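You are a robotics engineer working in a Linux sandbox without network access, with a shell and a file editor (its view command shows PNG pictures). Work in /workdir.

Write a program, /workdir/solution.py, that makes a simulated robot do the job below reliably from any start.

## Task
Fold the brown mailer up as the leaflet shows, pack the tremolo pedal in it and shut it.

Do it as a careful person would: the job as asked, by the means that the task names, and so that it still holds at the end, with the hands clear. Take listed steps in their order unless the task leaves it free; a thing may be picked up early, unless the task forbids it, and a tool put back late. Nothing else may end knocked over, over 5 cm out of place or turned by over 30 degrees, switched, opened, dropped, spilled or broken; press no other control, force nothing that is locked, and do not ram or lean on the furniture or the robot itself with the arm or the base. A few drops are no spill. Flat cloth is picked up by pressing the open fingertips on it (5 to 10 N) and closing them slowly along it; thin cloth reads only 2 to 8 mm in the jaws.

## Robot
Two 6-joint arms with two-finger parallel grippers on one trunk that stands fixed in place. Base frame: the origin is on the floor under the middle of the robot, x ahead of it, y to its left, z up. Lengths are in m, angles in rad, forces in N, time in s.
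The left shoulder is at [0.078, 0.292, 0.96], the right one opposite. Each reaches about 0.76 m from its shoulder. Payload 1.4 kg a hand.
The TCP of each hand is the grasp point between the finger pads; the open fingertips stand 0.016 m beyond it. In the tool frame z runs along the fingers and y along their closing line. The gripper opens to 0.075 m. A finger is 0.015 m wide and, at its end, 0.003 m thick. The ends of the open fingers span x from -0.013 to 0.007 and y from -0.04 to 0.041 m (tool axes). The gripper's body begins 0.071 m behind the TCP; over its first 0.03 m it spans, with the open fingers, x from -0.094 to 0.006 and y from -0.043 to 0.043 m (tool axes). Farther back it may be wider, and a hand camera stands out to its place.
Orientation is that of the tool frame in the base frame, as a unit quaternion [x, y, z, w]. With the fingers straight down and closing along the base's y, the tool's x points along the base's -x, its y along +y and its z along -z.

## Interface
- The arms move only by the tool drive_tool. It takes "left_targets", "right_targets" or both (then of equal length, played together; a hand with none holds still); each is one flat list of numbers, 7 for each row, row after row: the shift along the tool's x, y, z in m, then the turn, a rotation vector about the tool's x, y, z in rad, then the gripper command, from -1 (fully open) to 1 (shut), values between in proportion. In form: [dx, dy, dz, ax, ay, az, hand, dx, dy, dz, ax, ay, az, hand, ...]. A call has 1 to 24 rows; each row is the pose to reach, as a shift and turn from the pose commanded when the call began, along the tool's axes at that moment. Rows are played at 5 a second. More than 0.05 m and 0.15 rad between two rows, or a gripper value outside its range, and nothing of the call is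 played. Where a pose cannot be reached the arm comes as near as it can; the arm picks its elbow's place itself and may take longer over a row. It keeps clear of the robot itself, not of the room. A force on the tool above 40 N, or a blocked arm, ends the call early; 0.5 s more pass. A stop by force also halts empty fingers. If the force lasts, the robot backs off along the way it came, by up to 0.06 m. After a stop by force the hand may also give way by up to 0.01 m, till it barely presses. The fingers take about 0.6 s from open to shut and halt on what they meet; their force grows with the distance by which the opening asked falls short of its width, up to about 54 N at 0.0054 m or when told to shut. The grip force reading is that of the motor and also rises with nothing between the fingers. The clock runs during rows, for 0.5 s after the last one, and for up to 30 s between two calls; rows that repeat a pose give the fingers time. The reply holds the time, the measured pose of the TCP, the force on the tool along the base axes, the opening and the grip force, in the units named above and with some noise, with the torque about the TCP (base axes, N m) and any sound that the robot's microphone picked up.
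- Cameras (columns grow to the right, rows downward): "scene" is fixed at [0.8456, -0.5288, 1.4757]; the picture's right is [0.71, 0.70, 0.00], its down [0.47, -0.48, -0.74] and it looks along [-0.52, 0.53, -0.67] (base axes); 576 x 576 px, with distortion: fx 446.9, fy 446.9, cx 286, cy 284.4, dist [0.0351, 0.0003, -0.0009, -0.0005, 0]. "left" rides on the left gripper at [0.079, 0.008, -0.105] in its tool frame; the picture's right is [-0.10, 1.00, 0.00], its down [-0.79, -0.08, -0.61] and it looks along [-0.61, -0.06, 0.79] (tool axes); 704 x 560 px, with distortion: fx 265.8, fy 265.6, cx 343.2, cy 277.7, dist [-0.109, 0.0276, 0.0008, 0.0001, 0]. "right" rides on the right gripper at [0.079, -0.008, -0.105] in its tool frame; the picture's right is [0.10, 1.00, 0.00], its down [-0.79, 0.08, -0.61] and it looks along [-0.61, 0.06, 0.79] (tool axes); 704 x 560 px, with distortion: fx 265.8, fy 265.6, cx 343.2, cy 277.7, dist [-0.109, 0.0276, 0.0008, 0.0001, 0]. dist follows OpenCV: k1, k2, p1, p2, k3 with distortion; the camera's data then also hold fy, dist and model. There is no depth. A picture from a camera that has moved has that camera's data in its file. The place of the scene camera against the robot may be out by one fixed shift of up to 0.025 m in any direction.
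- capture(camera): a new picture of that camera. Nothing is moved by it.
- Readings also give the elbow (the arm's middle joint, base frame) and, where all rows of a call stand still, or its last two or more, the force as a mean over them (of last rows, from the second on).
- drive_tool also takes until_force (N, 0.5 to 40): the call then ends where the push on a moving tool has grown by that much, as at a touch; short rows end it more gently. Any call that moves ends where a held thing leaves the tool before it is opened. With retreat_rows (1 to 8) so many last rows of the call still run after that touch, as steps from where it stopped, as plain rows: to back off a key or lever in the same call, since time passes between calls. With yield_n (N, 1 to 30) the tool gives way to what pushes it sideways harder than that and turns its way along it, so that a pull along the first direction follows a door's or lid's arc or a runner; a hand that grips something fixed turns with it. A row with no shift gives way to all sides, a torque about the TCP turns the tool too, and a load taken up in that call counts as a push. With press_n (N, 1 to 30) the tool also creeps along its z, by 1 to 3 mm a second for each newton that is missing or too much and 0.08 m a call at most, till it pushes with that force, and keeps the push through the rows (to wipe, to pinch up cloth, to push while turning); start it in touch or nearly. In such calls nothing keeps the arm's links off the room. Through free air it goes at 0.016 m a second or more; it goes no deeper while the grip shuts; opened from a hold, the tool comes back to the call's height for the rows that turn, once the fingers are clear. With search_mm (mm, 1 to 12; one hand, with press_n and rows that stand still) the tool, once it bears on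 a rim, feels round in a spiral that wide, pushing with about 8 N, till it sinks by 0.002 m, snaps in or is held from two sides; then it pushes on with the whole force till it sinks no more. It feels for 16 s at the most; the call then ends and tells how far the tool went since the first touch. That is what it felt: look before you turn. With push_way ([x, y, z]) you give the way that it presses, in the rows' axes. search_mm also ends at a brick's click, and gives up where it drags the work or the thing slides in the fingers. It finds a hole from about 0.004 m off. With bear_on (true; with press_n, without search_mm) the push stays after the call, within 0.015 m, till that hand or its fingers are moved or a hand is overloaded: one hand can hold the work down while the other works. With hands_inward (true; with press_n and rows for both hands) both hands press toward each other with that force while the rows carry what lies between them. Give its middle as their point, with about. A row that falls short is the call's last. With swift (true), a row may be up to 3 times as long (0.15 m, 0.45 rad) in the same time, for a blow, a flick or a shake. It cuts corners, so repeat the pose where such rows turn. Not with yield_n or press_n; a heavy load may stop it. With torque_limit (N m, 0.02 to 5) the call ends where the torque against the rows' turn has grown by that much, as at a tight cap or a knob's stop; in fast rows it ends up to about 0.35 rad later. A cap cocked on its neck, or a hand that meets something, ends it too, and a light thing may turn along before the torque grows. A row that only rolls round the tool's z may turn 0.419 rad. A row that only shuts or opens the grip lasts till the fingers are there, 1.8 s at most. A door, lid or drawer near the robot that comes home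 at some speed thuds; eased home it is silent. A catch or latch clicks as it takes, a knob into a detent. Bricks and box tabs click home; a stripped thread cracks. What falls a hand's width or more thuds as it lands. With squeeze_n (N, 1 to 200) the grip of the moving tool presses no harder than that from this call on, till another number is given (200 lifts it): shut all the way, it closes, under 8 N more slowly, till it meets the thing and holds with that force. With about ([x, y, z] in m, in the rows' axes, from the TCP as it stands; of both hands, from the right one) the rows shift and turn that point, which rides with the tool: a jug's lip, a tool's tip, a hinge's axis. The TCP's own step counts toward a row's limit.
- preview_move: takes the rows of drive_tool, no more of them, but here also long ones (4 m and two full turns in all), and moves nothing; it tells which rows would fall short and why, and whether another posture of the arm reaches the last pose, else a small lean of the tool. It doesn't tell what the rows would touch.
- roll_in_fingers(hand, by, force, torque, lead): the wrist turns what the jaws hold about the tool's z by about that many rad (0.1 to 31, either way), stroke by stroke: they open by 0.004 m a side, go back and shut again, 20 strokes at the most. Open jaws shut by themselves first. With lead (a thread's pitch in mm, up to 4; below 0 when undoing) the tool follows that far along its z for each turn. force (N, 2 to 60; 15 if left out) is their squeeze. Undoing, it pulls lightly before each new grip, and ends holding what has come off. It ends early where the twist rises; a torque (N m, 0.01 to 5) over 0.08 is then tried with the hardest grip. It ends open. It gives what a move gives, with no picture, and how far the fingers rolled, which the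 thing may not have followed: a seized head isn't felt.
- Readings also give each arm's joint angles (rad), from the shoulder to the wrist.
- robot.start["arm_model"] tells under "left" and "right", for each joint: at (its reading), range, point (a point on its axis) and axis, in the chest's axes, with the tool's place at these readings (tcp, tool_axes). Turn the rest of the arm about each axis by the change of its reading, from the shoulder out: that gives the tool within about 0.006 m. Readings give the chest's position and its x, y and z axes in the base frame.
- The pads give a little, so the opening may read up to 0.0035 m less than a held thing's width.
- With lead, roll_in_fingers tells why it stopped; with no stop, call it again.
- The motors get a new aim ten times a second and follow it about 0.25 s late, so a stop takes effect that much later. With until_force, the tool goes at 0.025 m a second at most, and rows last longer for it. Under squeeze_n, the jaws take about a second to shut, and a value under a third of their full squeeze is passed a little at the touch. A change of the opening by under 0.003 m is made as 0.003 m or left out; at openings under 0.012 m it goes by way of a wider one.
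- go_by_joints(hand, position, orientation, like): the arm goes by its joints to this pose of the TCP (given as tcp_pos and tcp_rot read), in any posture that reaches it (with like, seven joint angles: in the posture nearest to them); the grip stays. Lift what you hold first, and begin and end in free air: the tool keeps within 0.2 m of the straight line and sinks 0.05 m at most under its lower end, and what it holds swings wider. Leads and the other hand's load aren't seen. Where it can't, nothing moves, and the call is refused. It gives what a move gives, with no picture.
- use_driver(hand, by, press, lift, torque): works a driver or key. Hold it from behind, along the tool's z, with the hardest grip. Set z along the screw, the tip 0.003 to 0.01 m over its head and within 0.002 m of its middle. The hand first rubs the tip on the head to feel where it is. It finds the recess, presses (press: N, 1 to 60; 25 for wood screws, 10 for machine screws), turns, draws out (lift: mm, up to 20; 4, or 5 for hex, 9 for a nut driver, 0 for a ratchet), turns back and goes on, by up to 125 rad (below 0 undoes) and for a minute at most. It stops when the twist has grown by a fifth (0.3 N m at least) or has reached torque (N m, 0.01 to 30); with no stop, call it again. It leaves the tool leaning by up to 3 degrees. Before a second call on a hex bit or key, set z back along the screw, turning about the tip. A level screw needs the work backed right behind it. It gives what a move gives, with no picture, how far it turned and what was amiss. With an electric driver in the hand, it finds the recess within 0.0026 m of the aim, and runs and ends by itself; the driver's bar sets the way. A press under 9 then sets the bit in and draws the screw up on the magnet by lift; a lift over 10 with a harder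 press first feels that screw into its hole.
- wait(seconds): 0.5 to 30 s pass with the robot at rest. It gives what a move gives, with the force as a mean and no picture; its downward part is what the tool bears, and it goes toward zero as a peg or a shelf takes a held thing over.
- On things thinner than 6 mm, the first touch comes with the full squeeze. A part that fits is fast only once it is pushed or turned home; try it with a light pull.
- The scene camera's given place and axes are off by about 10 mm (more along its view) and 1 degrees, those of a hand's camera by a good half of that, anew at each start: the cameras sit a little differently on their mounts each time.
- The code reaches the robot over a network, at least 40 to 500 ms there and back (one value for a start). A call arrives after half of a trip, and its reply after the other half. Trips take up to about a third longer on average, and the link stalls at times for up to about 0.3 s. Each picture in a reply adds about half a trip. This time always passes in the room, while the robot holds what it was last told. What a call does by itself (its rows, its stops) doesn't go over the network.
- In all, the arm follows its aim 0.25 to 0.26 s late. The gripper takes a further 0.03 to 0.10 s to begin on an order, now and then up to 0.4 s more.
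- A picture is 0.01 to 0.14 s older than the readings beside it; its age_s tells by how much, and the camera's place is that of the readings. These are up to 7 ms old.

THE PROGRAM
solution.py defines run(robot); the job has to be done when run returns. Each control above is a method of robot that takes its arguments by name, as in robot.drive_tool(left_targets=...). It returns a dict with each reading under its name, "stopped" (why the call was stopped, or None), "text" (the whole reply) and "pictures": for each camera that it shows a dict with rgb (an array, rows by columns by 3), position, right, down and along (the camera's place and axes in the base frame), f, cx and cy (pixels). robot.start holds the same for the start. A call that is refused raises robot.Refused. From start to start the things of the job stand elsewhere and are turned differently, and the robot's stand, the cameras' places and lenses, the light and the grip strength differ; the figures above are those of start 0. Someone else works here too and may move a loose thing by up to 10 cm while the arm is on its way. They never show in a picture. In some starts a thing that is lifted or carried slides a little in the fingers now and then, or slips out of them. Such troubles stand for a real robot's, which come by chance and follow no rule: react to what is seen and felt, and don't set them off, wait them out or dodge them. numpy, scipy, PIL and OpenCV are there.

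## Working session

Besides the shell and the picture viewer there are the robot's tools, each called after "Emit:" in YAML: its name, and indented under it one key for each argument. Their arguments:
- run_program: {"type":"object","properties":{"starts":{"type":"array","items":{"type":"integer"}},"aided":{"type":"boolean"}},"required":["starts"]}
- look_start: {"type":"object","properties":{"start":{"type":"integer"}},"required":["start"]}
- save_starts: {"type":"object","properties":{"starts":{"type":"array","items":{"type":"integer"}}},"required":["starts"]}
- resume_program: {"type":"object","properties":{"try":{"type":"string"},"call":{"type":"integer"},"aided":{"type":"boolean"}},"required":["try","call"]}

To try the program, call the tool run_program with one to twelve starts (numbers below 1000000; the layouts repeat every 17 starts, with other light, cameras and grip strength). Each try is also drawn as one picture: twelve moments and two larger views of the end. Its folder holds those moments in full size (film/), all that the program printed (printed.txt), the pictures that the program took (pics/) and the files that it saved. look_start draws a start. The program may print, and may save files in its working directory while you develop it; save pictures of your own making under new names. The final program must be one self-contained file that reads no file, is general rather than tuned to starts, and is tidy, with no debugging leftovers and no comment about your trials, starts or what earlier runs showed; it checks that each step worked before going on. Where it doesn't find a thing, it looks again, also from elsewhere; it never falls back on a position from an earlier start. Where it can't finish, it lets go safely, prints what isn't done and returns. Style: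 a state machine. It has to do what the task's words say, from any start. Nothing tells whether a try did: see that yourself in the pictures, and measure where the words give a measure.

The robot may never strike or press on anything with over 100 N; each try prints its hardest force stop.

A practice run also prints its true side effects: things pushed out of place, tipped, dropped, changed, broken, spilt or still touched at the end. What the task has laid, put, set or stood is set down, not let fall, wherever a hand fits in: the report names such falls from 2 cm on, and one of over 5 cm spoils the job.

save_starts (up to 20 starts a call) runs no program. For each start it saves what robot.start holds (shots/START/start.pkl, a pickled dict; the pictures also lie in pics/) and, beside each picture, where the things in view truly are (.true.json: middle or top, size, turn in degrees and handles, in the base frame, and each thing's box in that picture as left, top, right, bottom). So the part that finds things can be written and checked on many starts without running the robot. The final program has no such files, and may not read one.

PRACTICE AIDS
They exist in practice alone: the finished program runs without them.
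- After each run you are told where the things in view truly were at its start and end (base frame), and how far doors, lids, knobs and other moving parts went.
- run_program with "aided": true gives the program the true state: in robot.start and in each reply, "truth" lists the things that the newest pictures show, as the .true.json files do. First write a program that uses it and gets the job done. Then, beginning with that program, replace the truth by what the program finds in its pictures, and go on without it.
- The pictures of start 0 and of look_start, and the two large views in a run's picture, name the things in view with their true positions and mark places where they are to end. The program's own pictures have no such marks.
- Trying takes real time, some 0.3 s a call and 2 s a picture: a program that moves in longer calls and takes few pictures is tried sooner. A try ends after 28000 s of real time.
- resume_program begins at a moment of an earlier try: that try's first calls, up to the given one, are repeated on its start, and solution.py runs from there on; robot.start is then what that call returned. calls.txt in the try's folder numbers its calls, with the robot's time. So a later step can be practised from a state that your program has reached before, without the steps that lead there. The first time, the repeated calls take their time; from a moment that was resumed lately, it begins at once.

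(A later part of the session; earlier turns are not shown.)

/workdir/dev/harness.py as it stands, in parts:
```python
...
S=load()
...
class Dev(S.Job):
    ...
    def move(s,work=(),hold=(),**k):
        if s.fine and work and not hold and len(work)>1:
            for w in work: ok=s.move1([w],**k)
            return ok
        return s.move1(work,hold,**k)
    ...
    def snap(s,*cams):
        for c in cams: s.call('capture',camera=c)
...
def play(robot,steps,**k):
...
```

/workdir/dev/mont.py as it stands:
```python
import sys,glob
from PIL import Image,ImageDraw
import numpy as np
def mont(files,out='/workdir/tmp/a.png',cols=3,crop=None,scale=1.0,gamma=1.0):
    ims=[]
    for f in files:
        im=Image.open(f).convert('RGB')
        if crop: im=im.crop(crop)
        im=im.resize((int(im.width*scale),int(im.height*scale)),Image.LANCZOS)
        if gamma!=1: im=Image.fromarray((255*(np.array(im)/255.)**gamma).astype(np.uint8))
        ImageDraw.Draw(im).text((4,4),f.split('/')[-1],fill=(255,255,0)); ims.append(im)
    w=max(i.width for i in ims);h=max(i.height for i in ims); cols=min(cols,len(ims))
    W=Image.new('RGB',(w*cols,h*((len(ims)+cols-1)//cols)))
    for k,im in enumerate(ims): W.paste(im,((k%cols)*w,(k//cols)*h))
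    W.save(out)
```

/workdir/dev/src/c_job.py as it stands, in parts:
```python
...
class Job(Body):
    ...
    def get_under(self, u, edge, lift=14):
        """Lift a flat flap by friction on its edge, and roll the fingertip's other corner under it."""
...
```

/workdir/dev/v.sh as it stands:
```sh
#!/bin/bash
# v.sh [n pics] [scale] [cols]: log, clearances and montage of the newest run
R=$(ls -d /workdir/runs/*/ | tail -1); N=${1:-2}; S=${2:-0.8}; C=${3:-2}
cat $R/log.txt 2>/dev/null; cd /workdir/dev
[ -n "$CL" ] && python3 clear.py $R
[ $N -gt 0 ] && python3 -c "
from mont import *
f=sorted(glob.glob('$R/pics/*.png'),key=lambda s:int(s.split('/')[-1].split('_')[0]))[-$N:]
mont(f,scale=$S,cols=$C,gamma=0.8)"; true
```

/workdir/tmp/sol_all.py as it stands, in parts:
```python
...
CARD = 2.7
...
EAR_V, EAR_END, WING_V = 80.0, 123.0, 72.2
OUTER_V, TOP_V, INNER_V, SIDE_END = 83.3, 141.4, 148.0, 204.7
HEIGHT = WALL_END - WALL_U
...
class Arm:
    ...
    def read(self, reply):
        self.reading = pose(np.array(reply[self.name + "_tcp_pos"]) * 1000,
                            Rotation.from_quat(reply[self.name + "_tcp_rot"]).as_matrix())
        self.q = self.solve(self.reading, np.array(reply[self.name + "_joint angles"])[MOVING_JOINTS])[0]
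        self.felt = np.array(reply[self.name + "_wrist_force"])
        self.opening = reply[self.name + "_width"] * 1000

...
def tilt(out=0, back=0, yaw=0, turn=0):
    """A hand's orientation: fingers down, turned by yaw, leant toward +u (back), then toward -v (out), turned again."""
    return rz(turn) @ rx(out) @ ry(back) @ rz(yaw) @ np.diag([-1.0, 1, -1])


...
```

View /workdir/tmp/a.png

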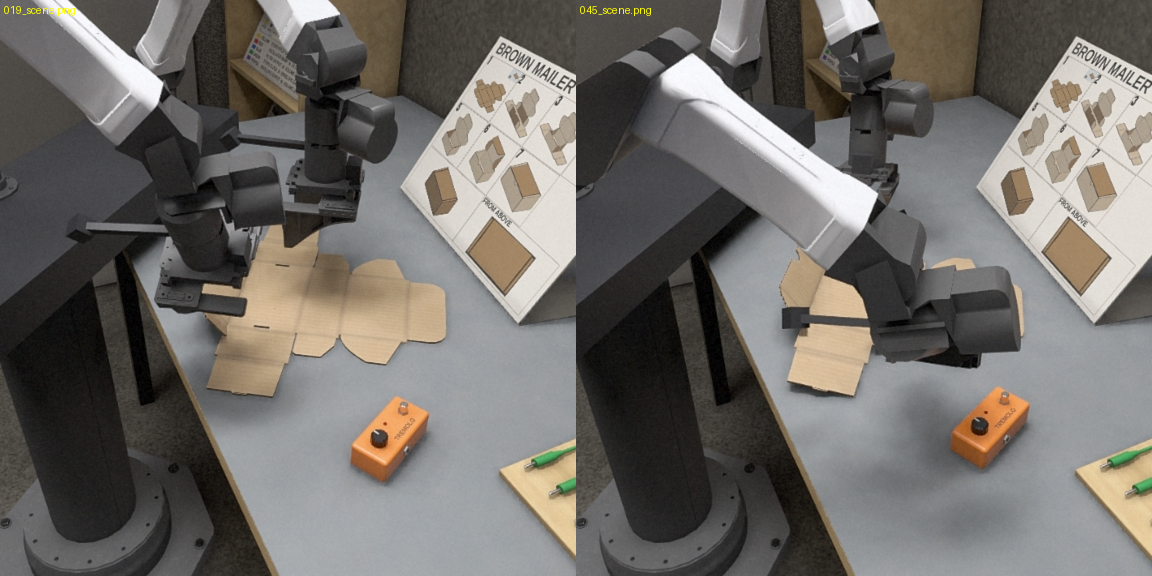

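```bash
cd /workdir; cat >> dev/src/c_job.py <<'E'

    def brace(self):
        """Press the base down with open fingers, which also keep the front and back walls from folding too far."""
        R = tilt(-30, 0, -90)
        self.move(hold=[Way([0, 75, 90], R, 54), Way([0, 50, 35]), Way([0, 35, CARD + 3]), Way(force=[0, 0, -20])], step=15)

    def fold_front_ear(self):
        R = tilt(35, 0, 90)

        def round_crease(angle, z=24, radius=30):
            return Way([-47.4 + radius * np.sin(np.radians(angle)), -EAR_V - radius * np.cos(np.radians(angle)), z])

        self.move([Way([-90, -150, 70], R, 0), Way([-90, -108, 24]), *map(round_crease, (-45, -20, 5, 30, 55, 80, 108))], step=8)
        self.move([round_crease(70), round_crease(30, 30, 50), Way([-20, -150, 60])])

    def raise_side(self):
        table = self.get_under(-12, -SIDE_END)

        def under(angle, lean):
            a = np.radians(angle)
            return Way([-15, -OUTER_V - 98 * np.cos(a) - 3 * np.sin(a), 98 * np.sin(a) + 1.3 - 3 * np.cos(a)], tilt(lean, -28), force=[0, 0, 0], finger=-1)

        self.move([under(10, 55), under(25, 50), under(45, 35), under(65, 20), under(85, 8)], step=12)
        self.move([under(60, 25), under(38, 40), Way([-15, -205, 85], finger=-1), Way([-15, -215, 50], tilt(55, -28), 0)])

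    def roll_side(self):
        def behind(angle):
            a = np.radians(angle)
            return Way([-10, -OUTER_V - 95 * np.cos(a) - 5 * np.sin(a), 95 * np.sin(a) + 1.3 - 5 * np.cos(a)], finger=1)

        def inner(v, z, lean, width):
            return Way([-10, v, z], tilt(lean, -28), width, finger=1)

        self.move([behind(35), behind(55), behind(75), behind(92)], step=12)
        self.move([inner(-68, 95, 55, 66), inner(-54, 88, 52, 62), inner(-44, 76, 42, 57), inner(-40, 61, 30, 53),
                   inner(-43, 45, 14, 44), inner(-52, 32, 2, 33), inner(-64, 28, 0, 21), inner(-75, 28, 0, 9)], step=8)
E
cat > solution.py <<'E'
import sys; sys.path.insert(0,'/workdir/dev')
from harness import *
Way=S.Way; tilt=S.tilt
def fine(j): j.fine=1
def coarse(j): j.fine=0
def pic(j): j.snap('scene')
def pic2(j): j.snap('left','right')
def run(robot):
    play(robot,['brace',fine,'fold_front_ear',coarse,'raise_side',pic,fine,'roll_side',pic2])
E
cd dev; python3 clear.py
```

```text
21 raise_side L.plate R.f10 5
34 roll_side L.f-11 R.plate 15
35 roll_side L.f-11 R.plate 17
```

Emit:
resume_program:
  try: "029_start15"
  call: 13
  aided: true

```text
start 15: the program ran to its end; ended at 97 s after 39 calls; force stops 0; side effects: pedal box is still touched; pedal box right side is still touched; pedal box right roll is still touched; pedal box right inner is still touched; picture: runs/030_start15/film.png
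truly, at the start (base frame, m): brown mailer middle [0.38, 0.055, 0.741], turned -80.0 degrees; tremolo pedal middle [0.605, -0.161, 0.756], turned 73.0 degrees; brown mailer inside top [0.384, 0.055, 0.743], turned -80.0 degrees; brown mailer left front ear middle [0.29, 0.141, 0.741], turned to -0.0 degrees (shut 90.0, open 0.0); brown mailer left outer wall middle [0.361, 0.166, 0.741], turned to -0.0 degrees (shut 90.0, open 0.0); brown mailer front wall middle [0.306, 0.042, 0.741], turned to 0.0 degrees (shut 90.0, open 0.0); brown mailer right front ear middle [0.324, -0.056, 0.741], turned to -0.0 degrees (shut 90.0, open 0.0); brown mailer left wall top middle [0.355, 0.198, 0.741], turned to -0.0 degrees (shut 90.0, open 0.0); brown mailer right inner wall middle [0.41, -0.119, 0.741], turned to -0.0 degrees (shut 90.0, open 0.0); brown mailer right wall top middle [0.404, -0.088, 0.741], turned to -0.0 degrees (shut 90.0, open 0.0); brown mailer right outer wall middle [0.399, -0.056, 0.741], turned to -0.0 degrees (shut 90.0, open 0.0); brown mailer left inner wall middle [0.35, 0.229, 0.741], turned to -0.0 degrees (shut 90.0, open 0.0); brown mailer left back ear middle [0.436, 0.166, 0.741], turned to 0.0 degrees (shut 90.0, open 0.0); brown mailer back wall middle [0.454, 0.068, 0.741], turned to -0.0 degrees (shut 90.0, open 0.0); brown mailer right back ear middle [0.469, -0.031, 0.741], turned to 0.0 degrees (shut 90.0, open 0.0); brown mailer left lid wing middle [0.511, 0.172, 0.741], turned to 0.0 degrees (shut 90.0, open 0.0)
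truly, at the end (base frame, m): brown mailer middle [0.381, 0.055, 0.741], turned -80.0 degrees; tremolo pedal middle [0.605, -0.161, 0.756], turned 73.0 degrees; brown mailer inside top [0.385, 0.056, 0.743], turned -80.0 degrees; brown mailer right wall top middle [0.39, 0.01, 0.784], turned to 111.0 degrees (shut 90.0, open 0.0); brown mailer right outer wall middle [0.393, -0.009, 0.765], turned to 127.6 degrees (shut 90.0, open 0.0); brown mailer right inner wall middle [0.385, 0.033, 0.764], turned to -19.0 degrees (shut 90.0, open 0.0); brown mailer right front ear middle [0.33, -0.019, 0.766], turned to 142.8 degrees (shut 90.0, open 0.0); brown mailer left outer wall middle [0.361, 0.166, 0.742], turned to 0.7 degrees (shut 90.0, open 0.0); brown mailer front wall middle [0.311, 0.042, 0.756], turned to 29.5 degrees (shut 90.0, open 0.0); brown mailer left front ear middle [0.294, 0.141, 0.755], turned to 1.2 degrees (shut 90.0, open 0.0); brown mailer back wall middle [0.456, 0.069, 0.742], turned to 0.1 degrees (shut 90.0, open 0.0); brown mailer left back ear middle [0.436, 0.167, 0.742], turned to 1.3 degrees (shut 90.0, open 0.0); brown mailer left wall top middle [0.355, 0.198, 0.742], turned to 0.3 degrees (shut 90.0, open 0.0); brown mailer right back ear middle [0.472, -0.03, 0.742], turned to 0.0 degrees (shut 90.0, open 0.0); brown mailer left inner wall middle [0.349, 0.229, 0.743], turned to -0.0 degrees (shut 90.0, open 0.0); brown mailer lid middle [0.528, 0.082, 0.742], turned to -0.1 degrees (shut 90.0, open 0.0)
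truly, parts that move: brown mailer left front ear turns from 90 (shut) to 0 (open) degrees: -0 at the start, -0 to 4.3 on the way, 1.2 at the end; brown mailer left outer wall turns from 90 (shut) to 0 (open) degrees: -0 at the start, -0 to 4.7 on the way, 0.7 at the end; brown mailer front wall turns from 90 (shut) to 0 (open) degrees: 0 at the start, 0 to 94.8 on the way, 29.5 at the end; brown mailer right front ear turns from 90 (shut) to 0 (open) degrees: -0 at the start, -0 to 150.4 on the way, 142.8 at the end; brown mailer left wall top turns from 90 (shut) to 0 (open) degrees: -0 at the start, -0 to 0.3 on the way, 0.3 at the end; brown mailer right inner wall turns from 90 (shut) to 0 (open) degrees: -0 at the start, -19 to 10.2 on the way, -19 at the end; brown mailer right wall top turns from 90 (shut) to 0 (open) degrees: -0 at the start, -0 to 111 on the way, 111 at the end; brown mailer right outer wall turns from 90 (shut) to 0 (open) degrees: -0 at the start, -3.5 to 130.3 on the way, 127.6 at the end
```

```bash
cd /workdir/dev; ./v.sh 3 0.8 3
```

```text
15 brace: L[-5,40,2] F[-2,3,25] w54 
== brace call 16 t=44 F48 rfe21
17 fold_front: R[-90,-150,70] F[1,1,-1] w0 lfe1 lbe1 lw1
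18 fold_front: R[-91,-107,25] F[-1,0,0] w0 
19 fold_front: R[-81,-104,23] F[-5,-2,4] w0 F46 rfe18
20 fold_front: R[-77,-105,26] F[-6,-1,5] w0 F52
21 fold_front: R[-72,-105,28] F[-7,-1,11] w0 F58 rfe20
22 fold_front: R[-41,-106,25] F[-4,-2,2] w0 F76 rfe47
23 fold_front: R[-30,-99,24] F[-3,-1,1] w0 F81 rfe64
24 fold_front: R[-24,-87,24] F[-1,-2,1] w0 F71 rfe89
25 fold_front: R[-20,-72,23] F[-2,-1,0] w0 F48 rfe109
26 fold_front: R[-19,-91,22] F[1,1,0] w0 rfe83
27 fold_front: R[-21,-123,28] F[2,0,0] w0 rfe54
28 fold_front: R[-19,-151,58] F[-1,0,1] w0 
== fold_front_ear call 29 t=60 F47 rfe54
30 get_under: R[-12,-210,8] F[0,1,1] w75 
31 get_under: R[-12,-210,-3] F[-1,0,5] w75 
33 get_under: R[-13,-189,7] F[0,-1,1] w75 ri3 rt4 ro6
34 raise_side: R[-15,-98,100] F[-1,-2,0] w75 F43 rfe78 ri7 rt8 ro75
35 raise_side: R[-17,-216,50] F[0,0,1] w0 rfe54 ri1 rt1 ro34
== raise_side call 36 t=80 F43 rfe54 ro34
38 roll_side: R[-10,-164,52] F[0,0,1] w0 ro36
39 roll_side: R[-9,-143,75] F[1,0,-2] w0 rfe58 ro52
40 roll_side: R[-10,-115,90] F[1,-2,0] w0 rfe73 ri3 rt4 ro70
41 roll_side: R[-11,-87,95] F[-1,-1,0] w0 rfe86 ro86
42 roll_side: R[-10,-68,96] F[0,-1,1] w66 rfe98 ri6 rt7 ro96
43 roll_side: R[-9,-55,91] F[-1,-1,-1] w63 rfe109 ro104
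44 roll_side: R[-8,-41,82] F[0,0,1] w56 F42 rfe121 ri10 rt12 ro111
45 roll_side: R[-6,-34,69] F[0,0,2] w53 F39 rfe142 ri9 ro122
46 roll_side: R[-5,-35,54] F[-2,-1,5] w44 F35 rfe150 rt20 ro129
47 roll_side: R[-3,-36,41] F[-2,1,5] w33 F31 rfe147 ri7 rt71 ro130
48 roll_side: R[-3,-40,39] F[-3,4,10] w21 F30 rfe142 ri0 rt93 ro128
49 roll_side: R[-1,-48,41] F[-5,5,14] w10 rfe143 ri-19 rt111
== roll_side call 50 t=97 F30 rfe143 ri-19 rt111 ro128
```

View /workdir/tmp/a.png

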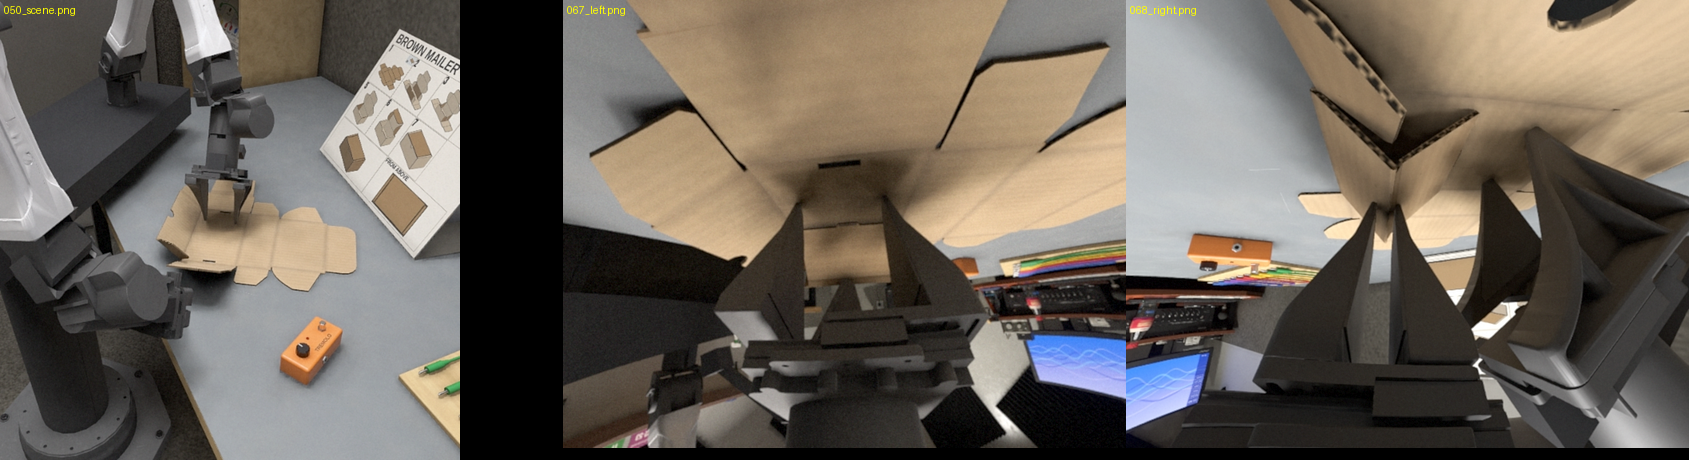

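```bash
cd /workdir; python3 - <<'E'
s=open('dev/src/c_job.py').read()
s=s[:s.index("    def raise_side(self):")]
s+='''    def raise_side(self):
        table = self.get_under(-12, -SIDE_END)

        def on_inner(outer, inner):
            """Where the fingers pinch the inner wall, given the slopes of both walls."""
            a, b = np.radians([outer, inner])
            reach = OUTER_V + HEIGHT * np.cos(a) + 38 * np.cos(b)
            return [-12, -reach, CARD / 2 + HEIGHT * np.sin(a) + 38 * np.sin(b)]

        self.move([Way(on_inner(3, 25), tilt(60, -25), force=[0, 0, 0], finger=-1), Way(width=0, finger=-1), Way(), Way(), Way()], step=8)
        self.move([Way(on_inner(0, inner), tilt(90 - inner, -28), force=[0, 0, -2]) for inner in (45, 65, 85, 105, 122)], step=8)
        self.move([Way(on_inner(outer, 112), tilt(-22, -28), force=[0, 0, 0]) for outer in (15, 35, 55, 78)], step=8)
        self.move([Way(on_inner(42, 98), tilt(-8, -28)), Way(width=30), Way(np.array(on_inner(42, 98)) + [0, -3, 45]), Way([-12, -175, 115], tilt(15, -28))])

    def roll_side(self):
        def outer(v, z, lean, width):
            return Way([-10, v, z], tilt(lean, -28), width, finger=-1)

        def inner(v, z, lean, width):
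            return Way([-10, v, z], tilt(lean, -28), width, finger=1)

        self.move([outer(-190, 30, 55, 66), outer(-135, 20, 55, 66), outer(-105, 32, 55, 66), outer(-87, 36, 55, 66)], step=15)
        self.move([inner(-47, 80, 46, 60), inner(-40, 61, 28, 52),
                   inner(-43, 45, 12, 44), inner(-52, 32, 2, 33), inner(-64, 28, 0, 21), inner(-75, 28, 0, 9), Way(width=0), Way(), Way()], step=8)
        self.move([Way(width=30), Way([-10, -80, 90])])
'''
s=s.replace("R = tilt(-30, 0, -90)\n        self.move(hold=[Way([0, 75, 90], R, 54), Way([0, 50, 35]), Way([0, 35, CARD + 3])","R = tilt(-36, 0, -90)\n        self.move(hold=[Way([0, 85, 90], R, 54), Way([0, 60, 35]), Way([0, 45, CARD + 3])")
open('dev/src/c_job.py','w').write(s)
E
cat > solution.py <<'E'
import sys; sys.path.insert(0,'/workdir/dev')
from harness import *
Way=S.Way; tilt=S.tilt
def fine(j): j.fine=1
def coarse(j): j.fine=0
def pic(j): j.snap('scene')
def pic2(j): j.snap('left','right')
def run(robot):
    play(robot,[('let_go',),'brace','raise_side',pic,fine,'roll_side',pic2])
E
cd dev; python3 clear.py
```

```text
12 raise_side L.m4 R.m5 18
```

Emit:
resume_program:
  try: "030_start15"
  call: 29
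  aided: true

```text
start 15: the program ran to its end; ended at 137 s after 54 calls; force stops 0; side effects: pedal box is still touched; picture: runs/031_start15/film.png
truly, at the start (base frame, m): brown mailer middle [0.38, 0.055, 0.741], turned -80.0 degrees; tremolo pedal middle [0.605, -0.161, 0.756], turned 73.0 degrees; brown mailer inside top [0.384, 0.055, 0.743], turned -80.0 degrees; brown mailer left front ear middle [0.29, 0.141, 0.741], turned to -0.0 degrees (shut 90.0, open 0.0); brown mailer left outer wall middle [0.361, 0.166, 0.741], turned to -0.0 degrees (shut 90.0, open 0.0); brown mailer front wall middle [0.306, 0.042, 0.741], turned to 0.0 degrees (shut 90.0, open 0.0); brown mailer right front ear middle [0.324, -0.056, 0.741], turned to -0.0 degrees (shut 90.0, open 0.0); brown mailer left wall top middle [0.355, 0.198, 0.741], turned to -0.0 degrees (shut 90.0, open 0.0); brown mailer right inner wall middle [0.41, -0.119, 0.741], turned to -0.0 degrees (shut 90.0, open 0.0); brown mailer right wall top middle [0.404, -0.088, 0.741], turned to -0.0 degrees (shut 90.0, open 0.0); brown mailer right outer wall middle [0.399, -0.056, 0.741], turned to -0.0 degrees (shut 90.0, open 0.0); brown mailer left inner wall middle [0.35, 0.229, 0.741], turned to -0.0 degrees (shut 90.0, open 0.0); brown mailer left back ear middle [0.436, 0.166, 0.741], turned to 0.0 degrees (shut 90.0, open 0.0); brown mailer back wall middle [0.454, 0.068, 0.741], turned to -0.0 degrees (shut 90.0, open 0.0); brown mailer right back ear middle [0.469, -0.031, 0.741], turned to 0.0 degrees (shut 90.0, open 0.0); brown mailer left lid wing middle [0.511, 0.172, 0.741], turned to 0.0 degrees (shut 90.0, open 0.0)
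truly, at the end (base frame, m): brown mailer middle [0.381, 0.054, 0.741], turned -80.0 degrees; tremolo pedal middle [0.605, -0.161, 0.756], turned 73.0 degrees; brown mailer inside top [0.385, 0.055, 0.743], turned -80.0 degrees; brown mailer right inner wall middle [0.399, -0.042, 0.806], turned to 75.8 degrees (shut 90.0, open 0.0); brown mailer left outer wall middle [0.361, 0.165, 0.742], turned to 0.5 degrees (shut 90.0, open 0.0); brown mailer right wall top middle [0.403, -0.066, 0.789], turned to 25.5 degrees (shut 90.0, open 0.0); brown mailer left front ear middle [0.298, 0.14, 0.76], turned to 1.2 degrees (shut 90.0, open 0.0); brown mailer right front ear middle [0.342, -0.046, 0.772], turned to 55.8 degrees (shut 90.0, open 0.0); brown mailer right outer wall middle [0.399, -0.047, 0.764], turned to 49.8 degrees (shut 90.0, open 0.0); brown mailer front wall middle [0.315, 0.042, 0.761], turned to 41.9 degrees (shut 90.0, open 0.0); brown mailer left back ear middle [0.436, 0.165, 0.742], turned to 1.3 degrees (shut 90.0, open 0.0); brown mailer left wall top middle [0.356, 0.196, 0.742], turned to 0.3 degrees (shut 90.0, open 0.0); brown mailer back wall middle [0.456, 0.067, 0.742], turned to 0.1 degrees (shut 90.0, open 0.0); brown mailer left inner wall middle [0.35, 0.227, 0.742], turned to -0.0 degrees (shut 90.0, open 0.0); brown mailer right back ear middle [0.472, -0.032, 0.742], turned to -0.0 degrees (shut 90.0, open 0.0); brown mailer left lid wing middle [0.512, 0.172, 0.742], turned to 1.3 degrees (shut 90.0, open 0.0)
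truly, parts that move: brown mailer left front ear turns from 90 (shut) to 0 (open) degrees: -0 at the start, -0 to 1.3 on the way, 1.2 at the end; brown mailer left outer wall turns from 90 (shut) to 0 (open) degrees: -0 at the start, -0 to 0.8 on the way, 0.5 at the end; brown mailer front wall turns from 90 (shut) to 0 (open) degrees: 0 at the start, 0 to 81.4 on the way, 41.9 at the end; brown mailer right front ear turns from 90 (shut) to 0 (open) degrees: -0 at the start, -0 to 109 on the way, 55.8 at the end; brown mailer left wall top turns from 90 (shut) to 0 (open) degrees: -0 at the start, -0 to 0.3 on the way, 0.3 at the end; brown mailer right inner wall turns from 90 (shut) to 0 (open) degrees: -0 at the start, -0 to 144.6 on the way, 75.8 at the end; brown mailer right wall top turns from 90 (shut) to 0 (open) degrees: -0 at the start, -0 to 54.3 on the way, 25.5 at the end; brown mailer right outer wall turns from 90 (shut) to 0 (open) degrees: -0 at the start, -0 to 90.3 on the way, 49.8 at the end
```

```bash
cd /workdir/dev; ./v.sh 3 0.8 3
```

```text
30 let_go: L[-1,34,30] F[0,0,-1] w54 
== let_go call 31 t=64 F47 rfe54
32 brace: L[-5,50,2] F[-2,3,27] w54 
== brace call 33 t=70 F47 rfe54
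34 get_under: R[-11,-210,31] F[-2,1,0] w75 
35 get_under: R[-12,-211,8] F[0,0,1] w75 
36 get_under: R[-13,-210,-3] F[-2,0,6] w75 
37 get_under: R[-13,-206,-2] F[-1,-2,4] w75 
38 get_under: R[-13,-201,-2] F[-2,-3,1] w75 
39 get_under: R[-28,-166,5] F[-1,-3,2] w75 
40 get_under: R[-28,-166,5] F[-1,-3,1] w75 
41 get_under: R[-12,-200,10] F[0,-3,-1] w75 ri2 rt2 ro4
42 get_under: R[-12,-200,12] F[1,-3,0] w75 rt3
43 get_under: R[-12,-200,14] F[1,-1,0] w75 ro5
44 get_under: R[-15,-199,15] F[-1,-1,0] w75 ro6
45 get_under: R[-14,-188,8] F[0,-1,0] w75 ri3
46 raise_side: R[-15,-178,17] F[-1,-1,1] w75 ri6 rt7 ro8
47 raise_side: R[-12,-174,23] F[1,1,1] w2 box[2,0,1,0,0] ri11 rt10
48 raise_side: R[-12,-174,23] F[1,2,0] w2 box[2,0,1,0,0] 
49 raise_side: R[-12,-174,23] F[0,1,0] w2 box[2,0,1,0,0] 
50 raise_side: R[-12,-174,23] F[1,2,0] w2 box[2,0,1,0,0] 
51 raise_side: R[-14,-167,27] F[2,0,0] w2 ri24 rt15 ro5
52 raise_side: R[-14,-159,34] F[1,-1,0] w2 ri45
53 raise_side: R[-13,-148,38] F[2,-3,1] w2 ri64 ro7
54 raise_side: R[-13,-137,39] F[-3,-1,0] w2 ri84 rt14 ro9
55 raise_side: R[-14,-129,36] F[-3,-4,1] w2 ri101
56 raise_side: R[-14,-130,51] F[4,-1,-1] w2 ri84 rt9 ro21
57 raise_side: R[-13,-121,68] F[-2,0,-2] w2 ri69 rt6 ro38
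58 raise_side: R[-13,-103,83] F[-1,-1,-3] w2 F44 rfe65 ri49 rt3 ro60
59 raise_side: R[-14,-82,92] F[-1,-2,-4] w2 rfe82 ri31 rt0 ro80
60 raise_side: R[-13,-121,78] F[4,1,0] w2 rfe54 ri50 ro48
61 raise_side: R[-14,-122,78] F[1,1,0] w30 ro39
62 raise_side: R[-12,-124,121] F[0,0,-1] w30 ro37
63 raise_side: R[-12,-175,115] F[0,-1,-1] w30 
== raise_side call 64 t=109 F43 rfe54 ri50 ro37
66 roll_side: R[-9,-191,31] F[0,0,1] w66 
67 roll_side: R[-10,-135,22] F[0,0,2] w66 rfe64 ri77 rt6 ro58
68 roll_side: R[-11,-106,31] F[0,-1,0] w66 F42 rfe74 ri76 ro70
69 roll_side: R[-11,-90,33] F[-2,-3,0] w67 rfe82 ri70 rt4 ro81
70 roll_side: R[-9,-48,80] F[-1,0,-1] w60 rfe85 ri74 rt5 ro85
71 roll_side: R[-8,-39,63] F[0,-2,0] w52 rfe89 ri89 rt8 ro90
72 roll_side: R[-7,-42,48] F[0,-1,1] w45 rfe88 ri108 rt10 ro88
73 roll_side: R[-6,-52,34] F[0,-1,3] w32 ri130
74 roll_side: R[-6,-63,32] F[-1,-1,3] w20 rfe90 ri145 ro90
75 roll_side: R[-5,-74,32] F[-2,-2,5] w12 ri134 rt36
76 roll_side: R[-6,-79,31] F[-2,-3,3] w9 ri130 rt46
77 roll_side: R[-6,-80,31] F[1,-1,0] w8 ri126 rt53
78 roll_side: R[-6,-80,31] F[1,-1,1] w8 ri125 rt54
79 roll_side: R[-6,-78,30] F[-1,-1,1] w30 rfe82 ri114 rt40 ro81
80 roll_side: R[-10,-80,89] F[1,0,-2] w30 rfe56 ri76 rt26 ro50
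== roll_side call 81 t=137 F42 rfe56 ri76 rt26 ro50
```

View /workdir/tmp/a.png

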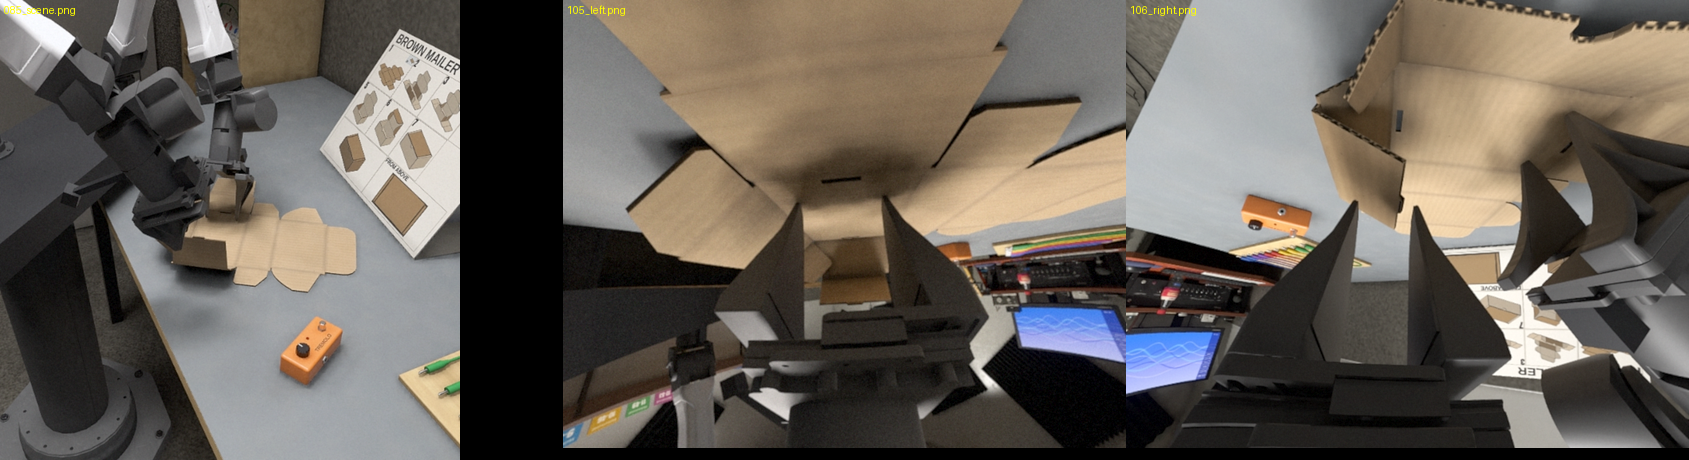

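```bash
cd /workdir; ls; ls dev src dev/src 2>/dev/null; cat solution.py; wc -l dev/src/*.py dev/*.py
```

```text
dev
pics
runs
shots
solution.py
start0
tmp
dev:
__pycache__
body.py
body2.py
clear.py
exp.py
fing.py
fit0.py
fit1.py
fit2.py
geo.py
harness.py
lib0.py
model.py
mont.py
src
top.py
util.py
v.sh

dev/src:
a_base.py
c_job.py
import sys; sys.path.insert(0,'/workdir/dev')
from harness import *
Way=S.Way; tilt=S.tilt
def fine(j): j.fine=1
def coarse(j): j.fine=0
def pic(j): j.snap('scene')
def pic2(j): j.snap('left','right')
def run(robot):
    play(robot,[('let_go',),'brace','raise_side',pic,fine,'roll_side',pic2])
  328 dev/src/a_base.py
  122 dev/src/c_job.py
   18 dev/body.py
   15 dev/body2.py
   81 dev/clear.py
   85 dev/exp.py
   26 dev/fing.py
   50 dev/fit0.py
   44 dev/fit1.py
   37 dev/fit2.py
   36 dev/geo.py
   91 dev/harness.py
   70 dev/lib0.py
   11 dev/model.py
   15 dev/mont.py
   15 dev/top.py
   31 dev/util.py
 1075 total
```

```bash
cd /workdir; cat dev/src/a_base.py
```

```text
from dataclasses import dataclass

import cv2
import numpy as np
from scipy.ndimage import map_coordinates
from scipy.optimize import least_squares
from scipy.spatial.transform import Rotation

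LEFT, RIGHT = 1, -1
NAME = {LEFT: "left", RIGHT: "right"}
TABLE_Z = 740.0


class Failed(Exception):
    """A step did not work and cannot be mended."""


# ---------------------------------------------------------------- poses

def rotation(vector):
    return cv2.Rodrigues(np.asarray(vector, float))[0]


def rotation_vector(R):
    return Rotation.from_matrix(R).as_rotvec()


def rx(degrees):
    return rotation([np.radians(degrees), 0, 0])


def ry(degrees):
    return rotation([0, np.radians(degrees), 0])


def rz(degrees):
    return rotation([0, 0, np.radians(degrees)])


def pose(p=(0, 0, 0), R=np.eye(3)):
    T = np.eye(4)
    T[:3, :3], T[:3, 3] = R, p
    return T


def inverse(T):
    return pose(-T[:3, :3].T @ T[:3, 3], T[:3, :3].T)


def apply(T, points):
    return np.asarray(points, float) @ T[:3, :3].T + T[:3, 3]


def flat_pose(x, y, degrees):
    """A frame that lies on the table."""
    return pose([x, y, TABLE_Z], rz(degrees))


def heading(T):
    return np.degrees(np.arctan2(T[1, 0], T[0, 0]))


def nearest_rotation(R):
    u, _, vt = np.linalg.svd(R)
    return u @ vt


# ---------------------------------------------------------------- the mailer

CARD = 2.7
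WALL_U, WALL_END, LID_END, TUCK_END = 46.4, 104.5, 194.0, 246.0
EAR_V, EAR_END, WING_V = 80.0, 123.0, 72.2
OUTER_V, TOP_V, INNER_V, SIDE_END = 83.3, 141.4, 148.0, 204.7
HEIGHT = WALL_END - WALL_U


@dataclass
class Panel:
    parent: object      # key of the panel that it hangs on
    hinge: tuple        # a point of its crease, in the flat blank
    axis: tuple         # the axis about which it folds
    outline: np.ndarray


def make_panels():
    def whole(half):
        half = np.array(half, float)
        return np.vstack([half, half[::-1] * [1, -1]])

    notch = [(-WALL_END, 10.5), (-100.5, 9.7), (-97.1, 7.4), (-94.8, 4), (-94, 1)]
    tuck = [(TUCK_END, 48), (244.6, 55.5), (240.4, 62), (234.2, 66), (227, 67.5), (LID_END, 67.5)]
    ear = np.array([(50, EAR_V), (50, 120), (53, EAR_END), (86.3, EAR_END), (101.3, 98), (102, EAR_V)])
    wing = np.array([(107, WING_V), (110, 87), (117.6, 100), (130, 112), (145, 121.3), (169.2, 121.3),
                     (187.2, WING_V)])
    outer = np.array([(47.7, OUTER_V), (47.7, TOP_V), (-47.7, TOP_V), (-47.7, OUTER_V)])
    top = np.array([(43.5, TOP_V), (43.5, INNER_V), (-43.5, INNER_V), (-43.5, TOP_V)])
    inner = np.array([(43.5, INNER_V), (41, SIDE_END), (9, SIDE_END), (9, 207), (-9, 207), (-9, SIDE_END),
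                      (-41, SIDE_END), (-43.5, INNER_V)])
    panels = {
        "base": Panel(None, (0, 0), (0, 0), whole([(WALL_U, OUTER_V), (-WALL_U, OUTER_V)])),
        "front": Panel("base", (-WALL_U, 0), (0, 1), whole([(-WALL_U, EAR_V), (-WALL_END, EAR_V)] + notch)),
        "back": Panel("base", (WALL_U, 0), (0, -1), whole([(WALL_END, EAR_V), (WALL_U, EAR_V)])),
        "lid": Panel("back", (WALL_END, 0), (0, -1), whole([(LID_END, WING_V), (WALL_END, WING_V)])),
        "tuck": Panel("lid", (LID_END, 0), (0, -1), whole(tuck)),
    }
    for s in (LEFT, RIGHT):
        panels["front ear", s] = Panel("front", (0, s * EAR_V), (s, 0), ear * [-1, s])
        panels["back ear", s] = Panel("back", (0, s * EAR_V), (s, 0), ear * [1, s])
        panels["wing", s] = Panel("lid", (0, s * WING_V), (s, 0), wing * [1, s])
        panels["outer", s] = Panel("base", (0, s * OUTER_V), (s, 0), outer * [1, s])
        panels["top", s] = Panel(("outer", s), (0, s * TOP_V), (s, 0), top * [1, s])
        panels["inner", s] = Panel(("top", s), (0, s * INNER_V), (s, 0), inner * [1, s])
    return panels


PANELS = make_panels()


def panel_poses(angles):
    """For each panel, the motion that takes it from the flat blank to where these crease angles put it."""
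    poses = {"base": np.eye(4)}
    for key, panel in PANELS.items():
        if panel.parent:
            R = rotation(np.radians(angles.get(key, 0.0)) * np.array([*panel.axis, 0]))
            hinge = np.array([*panel.hinge, CARD / 2])
            poses[key] = poses[panel.parent] @ pose(hinge - R @ hinge, R)
    return poses


# ---------------------------------------------------------------- the arms

TIP = pose([1, 0, 16])      # midway between the fingertips, in the tool frame
OPEN = 75.0
COMPLIANCE = 1e-3 / np.array([240, 300, 250, 15, 13.5, 10])      # of the joints, rad per N mm
LINK_MASS = (1.47, 0.98, 0.47, 0.4, 0.7)
MOVING_JOINTS = [0, 1, 3, 4, 5, 6]


@dataclass
class Row:
    commanded: np.ndarray   # the pose that the arm is told
    goal: np.ndarray        # the pose that the fingertips are to take by it
    width: float
    force: np.ndarray       # what they are to exert
    contact: np.ndarray     # and where, in their own frame


class Arm:
    """Kinematics of one arm, with the corrections that take its readings to where it truly is."""

    def __init__(self, start, side):
        self.name = NAME[side]
        model = start["arm_model"][self.name]
        chest = pose(np.array(start["chest position"]) * 1000, nearest_rotation(np.array(start["chest axes"]).T))
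        self.home = np.array(model["at"])[MOVING_JOINTS]
        self.limits = np.array(model["range"])[MOVING_JOINTS]
        self.points = apply(chest, np.array(model["point"])[MOVING_JOINTS] * 1000)
        axes = np.array(model["axis"])[MOVING_JOINTS] @ chest[:3, :3].T
        self.axes = axes / np.linalg.norm(axes, axis=1)[:, None]
        self.tool = chest @ pose(np.array(model["tcp"]) * 1000, nearest_rotation(np.array(model["tool_axes"]).T))
        self.offset, self.sag = np.zeros(6), np.zeros(6)
        self.stand = np.eye(4)
        self.read(start)
        self.stay(OPEN)

    def read(self, reply):
        self.reading = pose(np.array(reply[self.name + "_tcp_pos"]) * 1000,
                            Rotation.from_quat(reply[self.name + "_tcp_rot"]).as_matrix())
        self.q = self.solve(self.reading, np.array(reply[self.name + "_joint angles"])[MOVING_JOINTS])[0]
        self.felt = np.array(reply[self.name + "_wrist_force"])
        self.opening = reply[self.name + "_width"] * 1000

    def stay(self, width=None):
        """Take the measured pose as the commanded one."""
        self.row = Row(self.reading, self.tip(), self.row.width if width is None else width, np.zeros(3), np.zeros(3))

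    def chain(self, q):
        T, points, axes = np.eye(4), [], []
        for point, axis, angle in zip(self.points, self.axes, q - self.home):
            points.append(apply(T, point))
            axes.append(T[:3, :3] @ axis)
            R = rotation(axis * angle)
            T = T @ pose(point - R @ point, R)
        return T @ self.tool, np.array(points), np.array(axes)

    def solve(self, target, q):
        """Joint angles near q for a pose of the tool, and the miss in mm that remains."""
        q = np.array(q, float)
        for _ in range(40):
            T, points, axes = self.chain(q)
            miss = np.r_[target[:3, 3] - T[:3, 3], 200 * rotation_vector(target[:3, :3] @ T[:3, :3].T)]
            if np.abs(miss).max() < 0.01:
                break
            J = np.vstack([np.cross(axes, T[:3, 3] - points).T, 200 * axes.T])
            step = np.linalg.solve(J.T @ J + 10 * np.eye(6), J.T @ miss)
            q += step * min(1, 0.4 / np.abs(step).max())
        return q, np.linalg.norm(miss)

    def weight_torques(self, q):
        T, points, axes = self.chain(q)
        centres = [*((points[1:4] + points[2:5]) / 2), points[5], apply(T, [-40, 0, -110])]
        torques = np.zeros(6)
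        for link, (centre, mass) in enumerate(zip(centres, LINK_MASS), 2):
            torques[:link] += np.sum(np.cross(centre - points[:link], [0, 0, -9.81e-3 * mass]) * axes[:link], 1)
        return torques

    def true_tool(self, q):
        return self.stand @ self.chain(q + self.offset + self.sag * self.weight_torques(q))[0]

    def tip(self):
        return self.true_tool(self.q) @ TIP

    def joints_for(self, tip, q, force=np.zeros(3), contact=np.zeros(3)):
        """The joint angles to ask for so that the fingertips are at tip and push with force at contact."""
        q, miss = self.solve(inverse(self.stand) @ tip @ inverse(TIP), q)
        T, points, axes = self.chain(q)
        strain = COMPLIANCE * (np.cross(axes, apply(T @ TIP, contact) - points) @ force)
        return q - self.offset - self.sag * self.weight_torques(q) + strain, miss

    def room(self, q):
        """How far the tightest joint is from its end, in degrees."""
        return np.degrees(np.minimum(q - self.limits[:, 0], self.limits[:, 1] - q).min())


def tilt(out=0, back=0, yaw=0, turn=0):
    """A hand's orientation: fingers down, turned by yaw, leant toward +u (back), then toward -v (out), turned again."""
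    return rz(turn) @ rx(out) @ ry(back) @ rz(yaw) @ np.diag([-1.0, 1, -1])


@dataclass
class Way:
    """A waypoint in the mailer's frame. What is left out stays as it is."""
    p: object = None        # where the working point of the fingers goes
    R: object = None
    width: float = None
    force: object = None    # what the fingers are to exert there
    finger: int = 0         # the working point is on the tip of this finger (along the tool's y), 0: between them
    x: float = 0.0          # and this far along the tip


class Body:
    """Moves the hands in the mailer's frame. Moves are written for its right side and mirrored for the left."""

    def __init__(self, robot):
        self.robot = robot
        self.arms = {side: Arm(robot.start, side) for side in (LEFT, RIGHT)}
        self.box = np.eye(4)
        self.side = RIGHT

    @property
    def work(self):
        return self.arms[self.side]

    @property
    def hold(self):
        return self.arms[-self.side]

    def mirrored(self, T):
        flip = np.diag([1.0, -self.side, 1, 1])
        return flip @ T @ flip

    def to_world(self, T):
        return self.box @ self.mirrored(T)

    def to_box(self, T):
        return self.mirrored(inverse(self.box) @ T)

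    def box_vector(self, vector):
        return self.box[:3, :3].T @ vector * [1, -self.side, 1]

    def where(self, arm, finger=0, x=0.0):
        return apply(self.to_box(arm.tip()), [x, finger * arm.row.width / 2, 0])

    def call(self, name, **arguments):
        reply = getattr(self.robot, name)(**arguments)
        for arm in self.arms.values():
            if arm.name + "_tcp_pos" in reply:
                arm.read(reply)
        return reply

    def plan(self, arm, ways, step, turn):
        """The rows that take an arm through the waypoints."""
        rows, q, last = [], arm.q, arm.row
        mirror = np.array([1, -self.side, 1])
        for way in ways:
            T, force = self.to_box(last.goal), self.box_vector(last.force)
            R, width, push = (new if new is not None else old for new, old in
                              ((way.R, T[:3, :3]), (way.width, last.width), (way.force, force)))
            start = apply(T, [way.x, way.finger * last.width / 2, 0])
            shift = np.zeros(3) if way.p is None else np.array(way.p, float) - start
            spin = rotation_vector(T[:3, :3].T @ R)
            contact = last.contact if way.p is None else np.array([way.x, way.finger * width / 2, 0]) * mirror
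            count = int(np.ceil(max(np.linalg.norm(shift) / step, np.degrees(np.linalg.norm(spin)) / turn,
                                    np.linalg.norm(push - force) / 3,
                                    np.linalg.norm(contact - last.contact) * np.linalg.norm(force) / 250,
                                    abs(width - last.width) / (8 if way.finger else 25), 0.5)))
            for t in np.arange(1, count + 1) / count:
                opening = last.width + t * (width - last.width)
                R_t = T[:3, :3] @ rotation(t * spin)
                goal = self.to_world(pose(start + t * shift - R_t @ [way.x, way.finger * opening / 2, 0], R_t))
                row = Row(None, goal, opening, self.box[:3, :3] @ ((force + t * (push - force)) * mirror),
                          last.contact + t * (contact - last.contact))
                q, _ = arm.joints_for(goal, q, row.force, row.contact)
                row.commanded = arm.chain(q)[0]
                rows.append(row)
            last = rows[-1]
        return rows

    def move(self, work=(), hold=(), step=25.0, turn=7.0, settle=0, **options):
        """Play waypoints for either hand or both. Tells whether they were played to the end."""
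        plans = {arm: self.plan(arm, ways, step, turn) for arm, ways in ((self.work, work), (self.hold, hold)) if ways}
        count = max(map(len, plans.values())) + settle
        for first in range(0, count, 24):
            targets = {}
            for arm, rows in plans.items():
                numbers = []
                for k in range(first, min(count, first + 24)):
                    row = rows[min(k, len(rows) - 1)]
                    change = inverse(arm.row.commanded) @ row.commanded
                    numbers += [*change[:3, 3] / 1000, *rotation_vector(change[:3, :3]), 1 - 2 * row.width / OPEN]
                arm.row = row
                targets[arm.name + "_targets"] = [float(n) for n in numbers]
            reply = self.call("drive_tool", **targets, **options)
            if reply["stopped"] or "out of reach" in reply["text"]:
                for arm in plans:
                    arm.stay()
                return False
        return True
```

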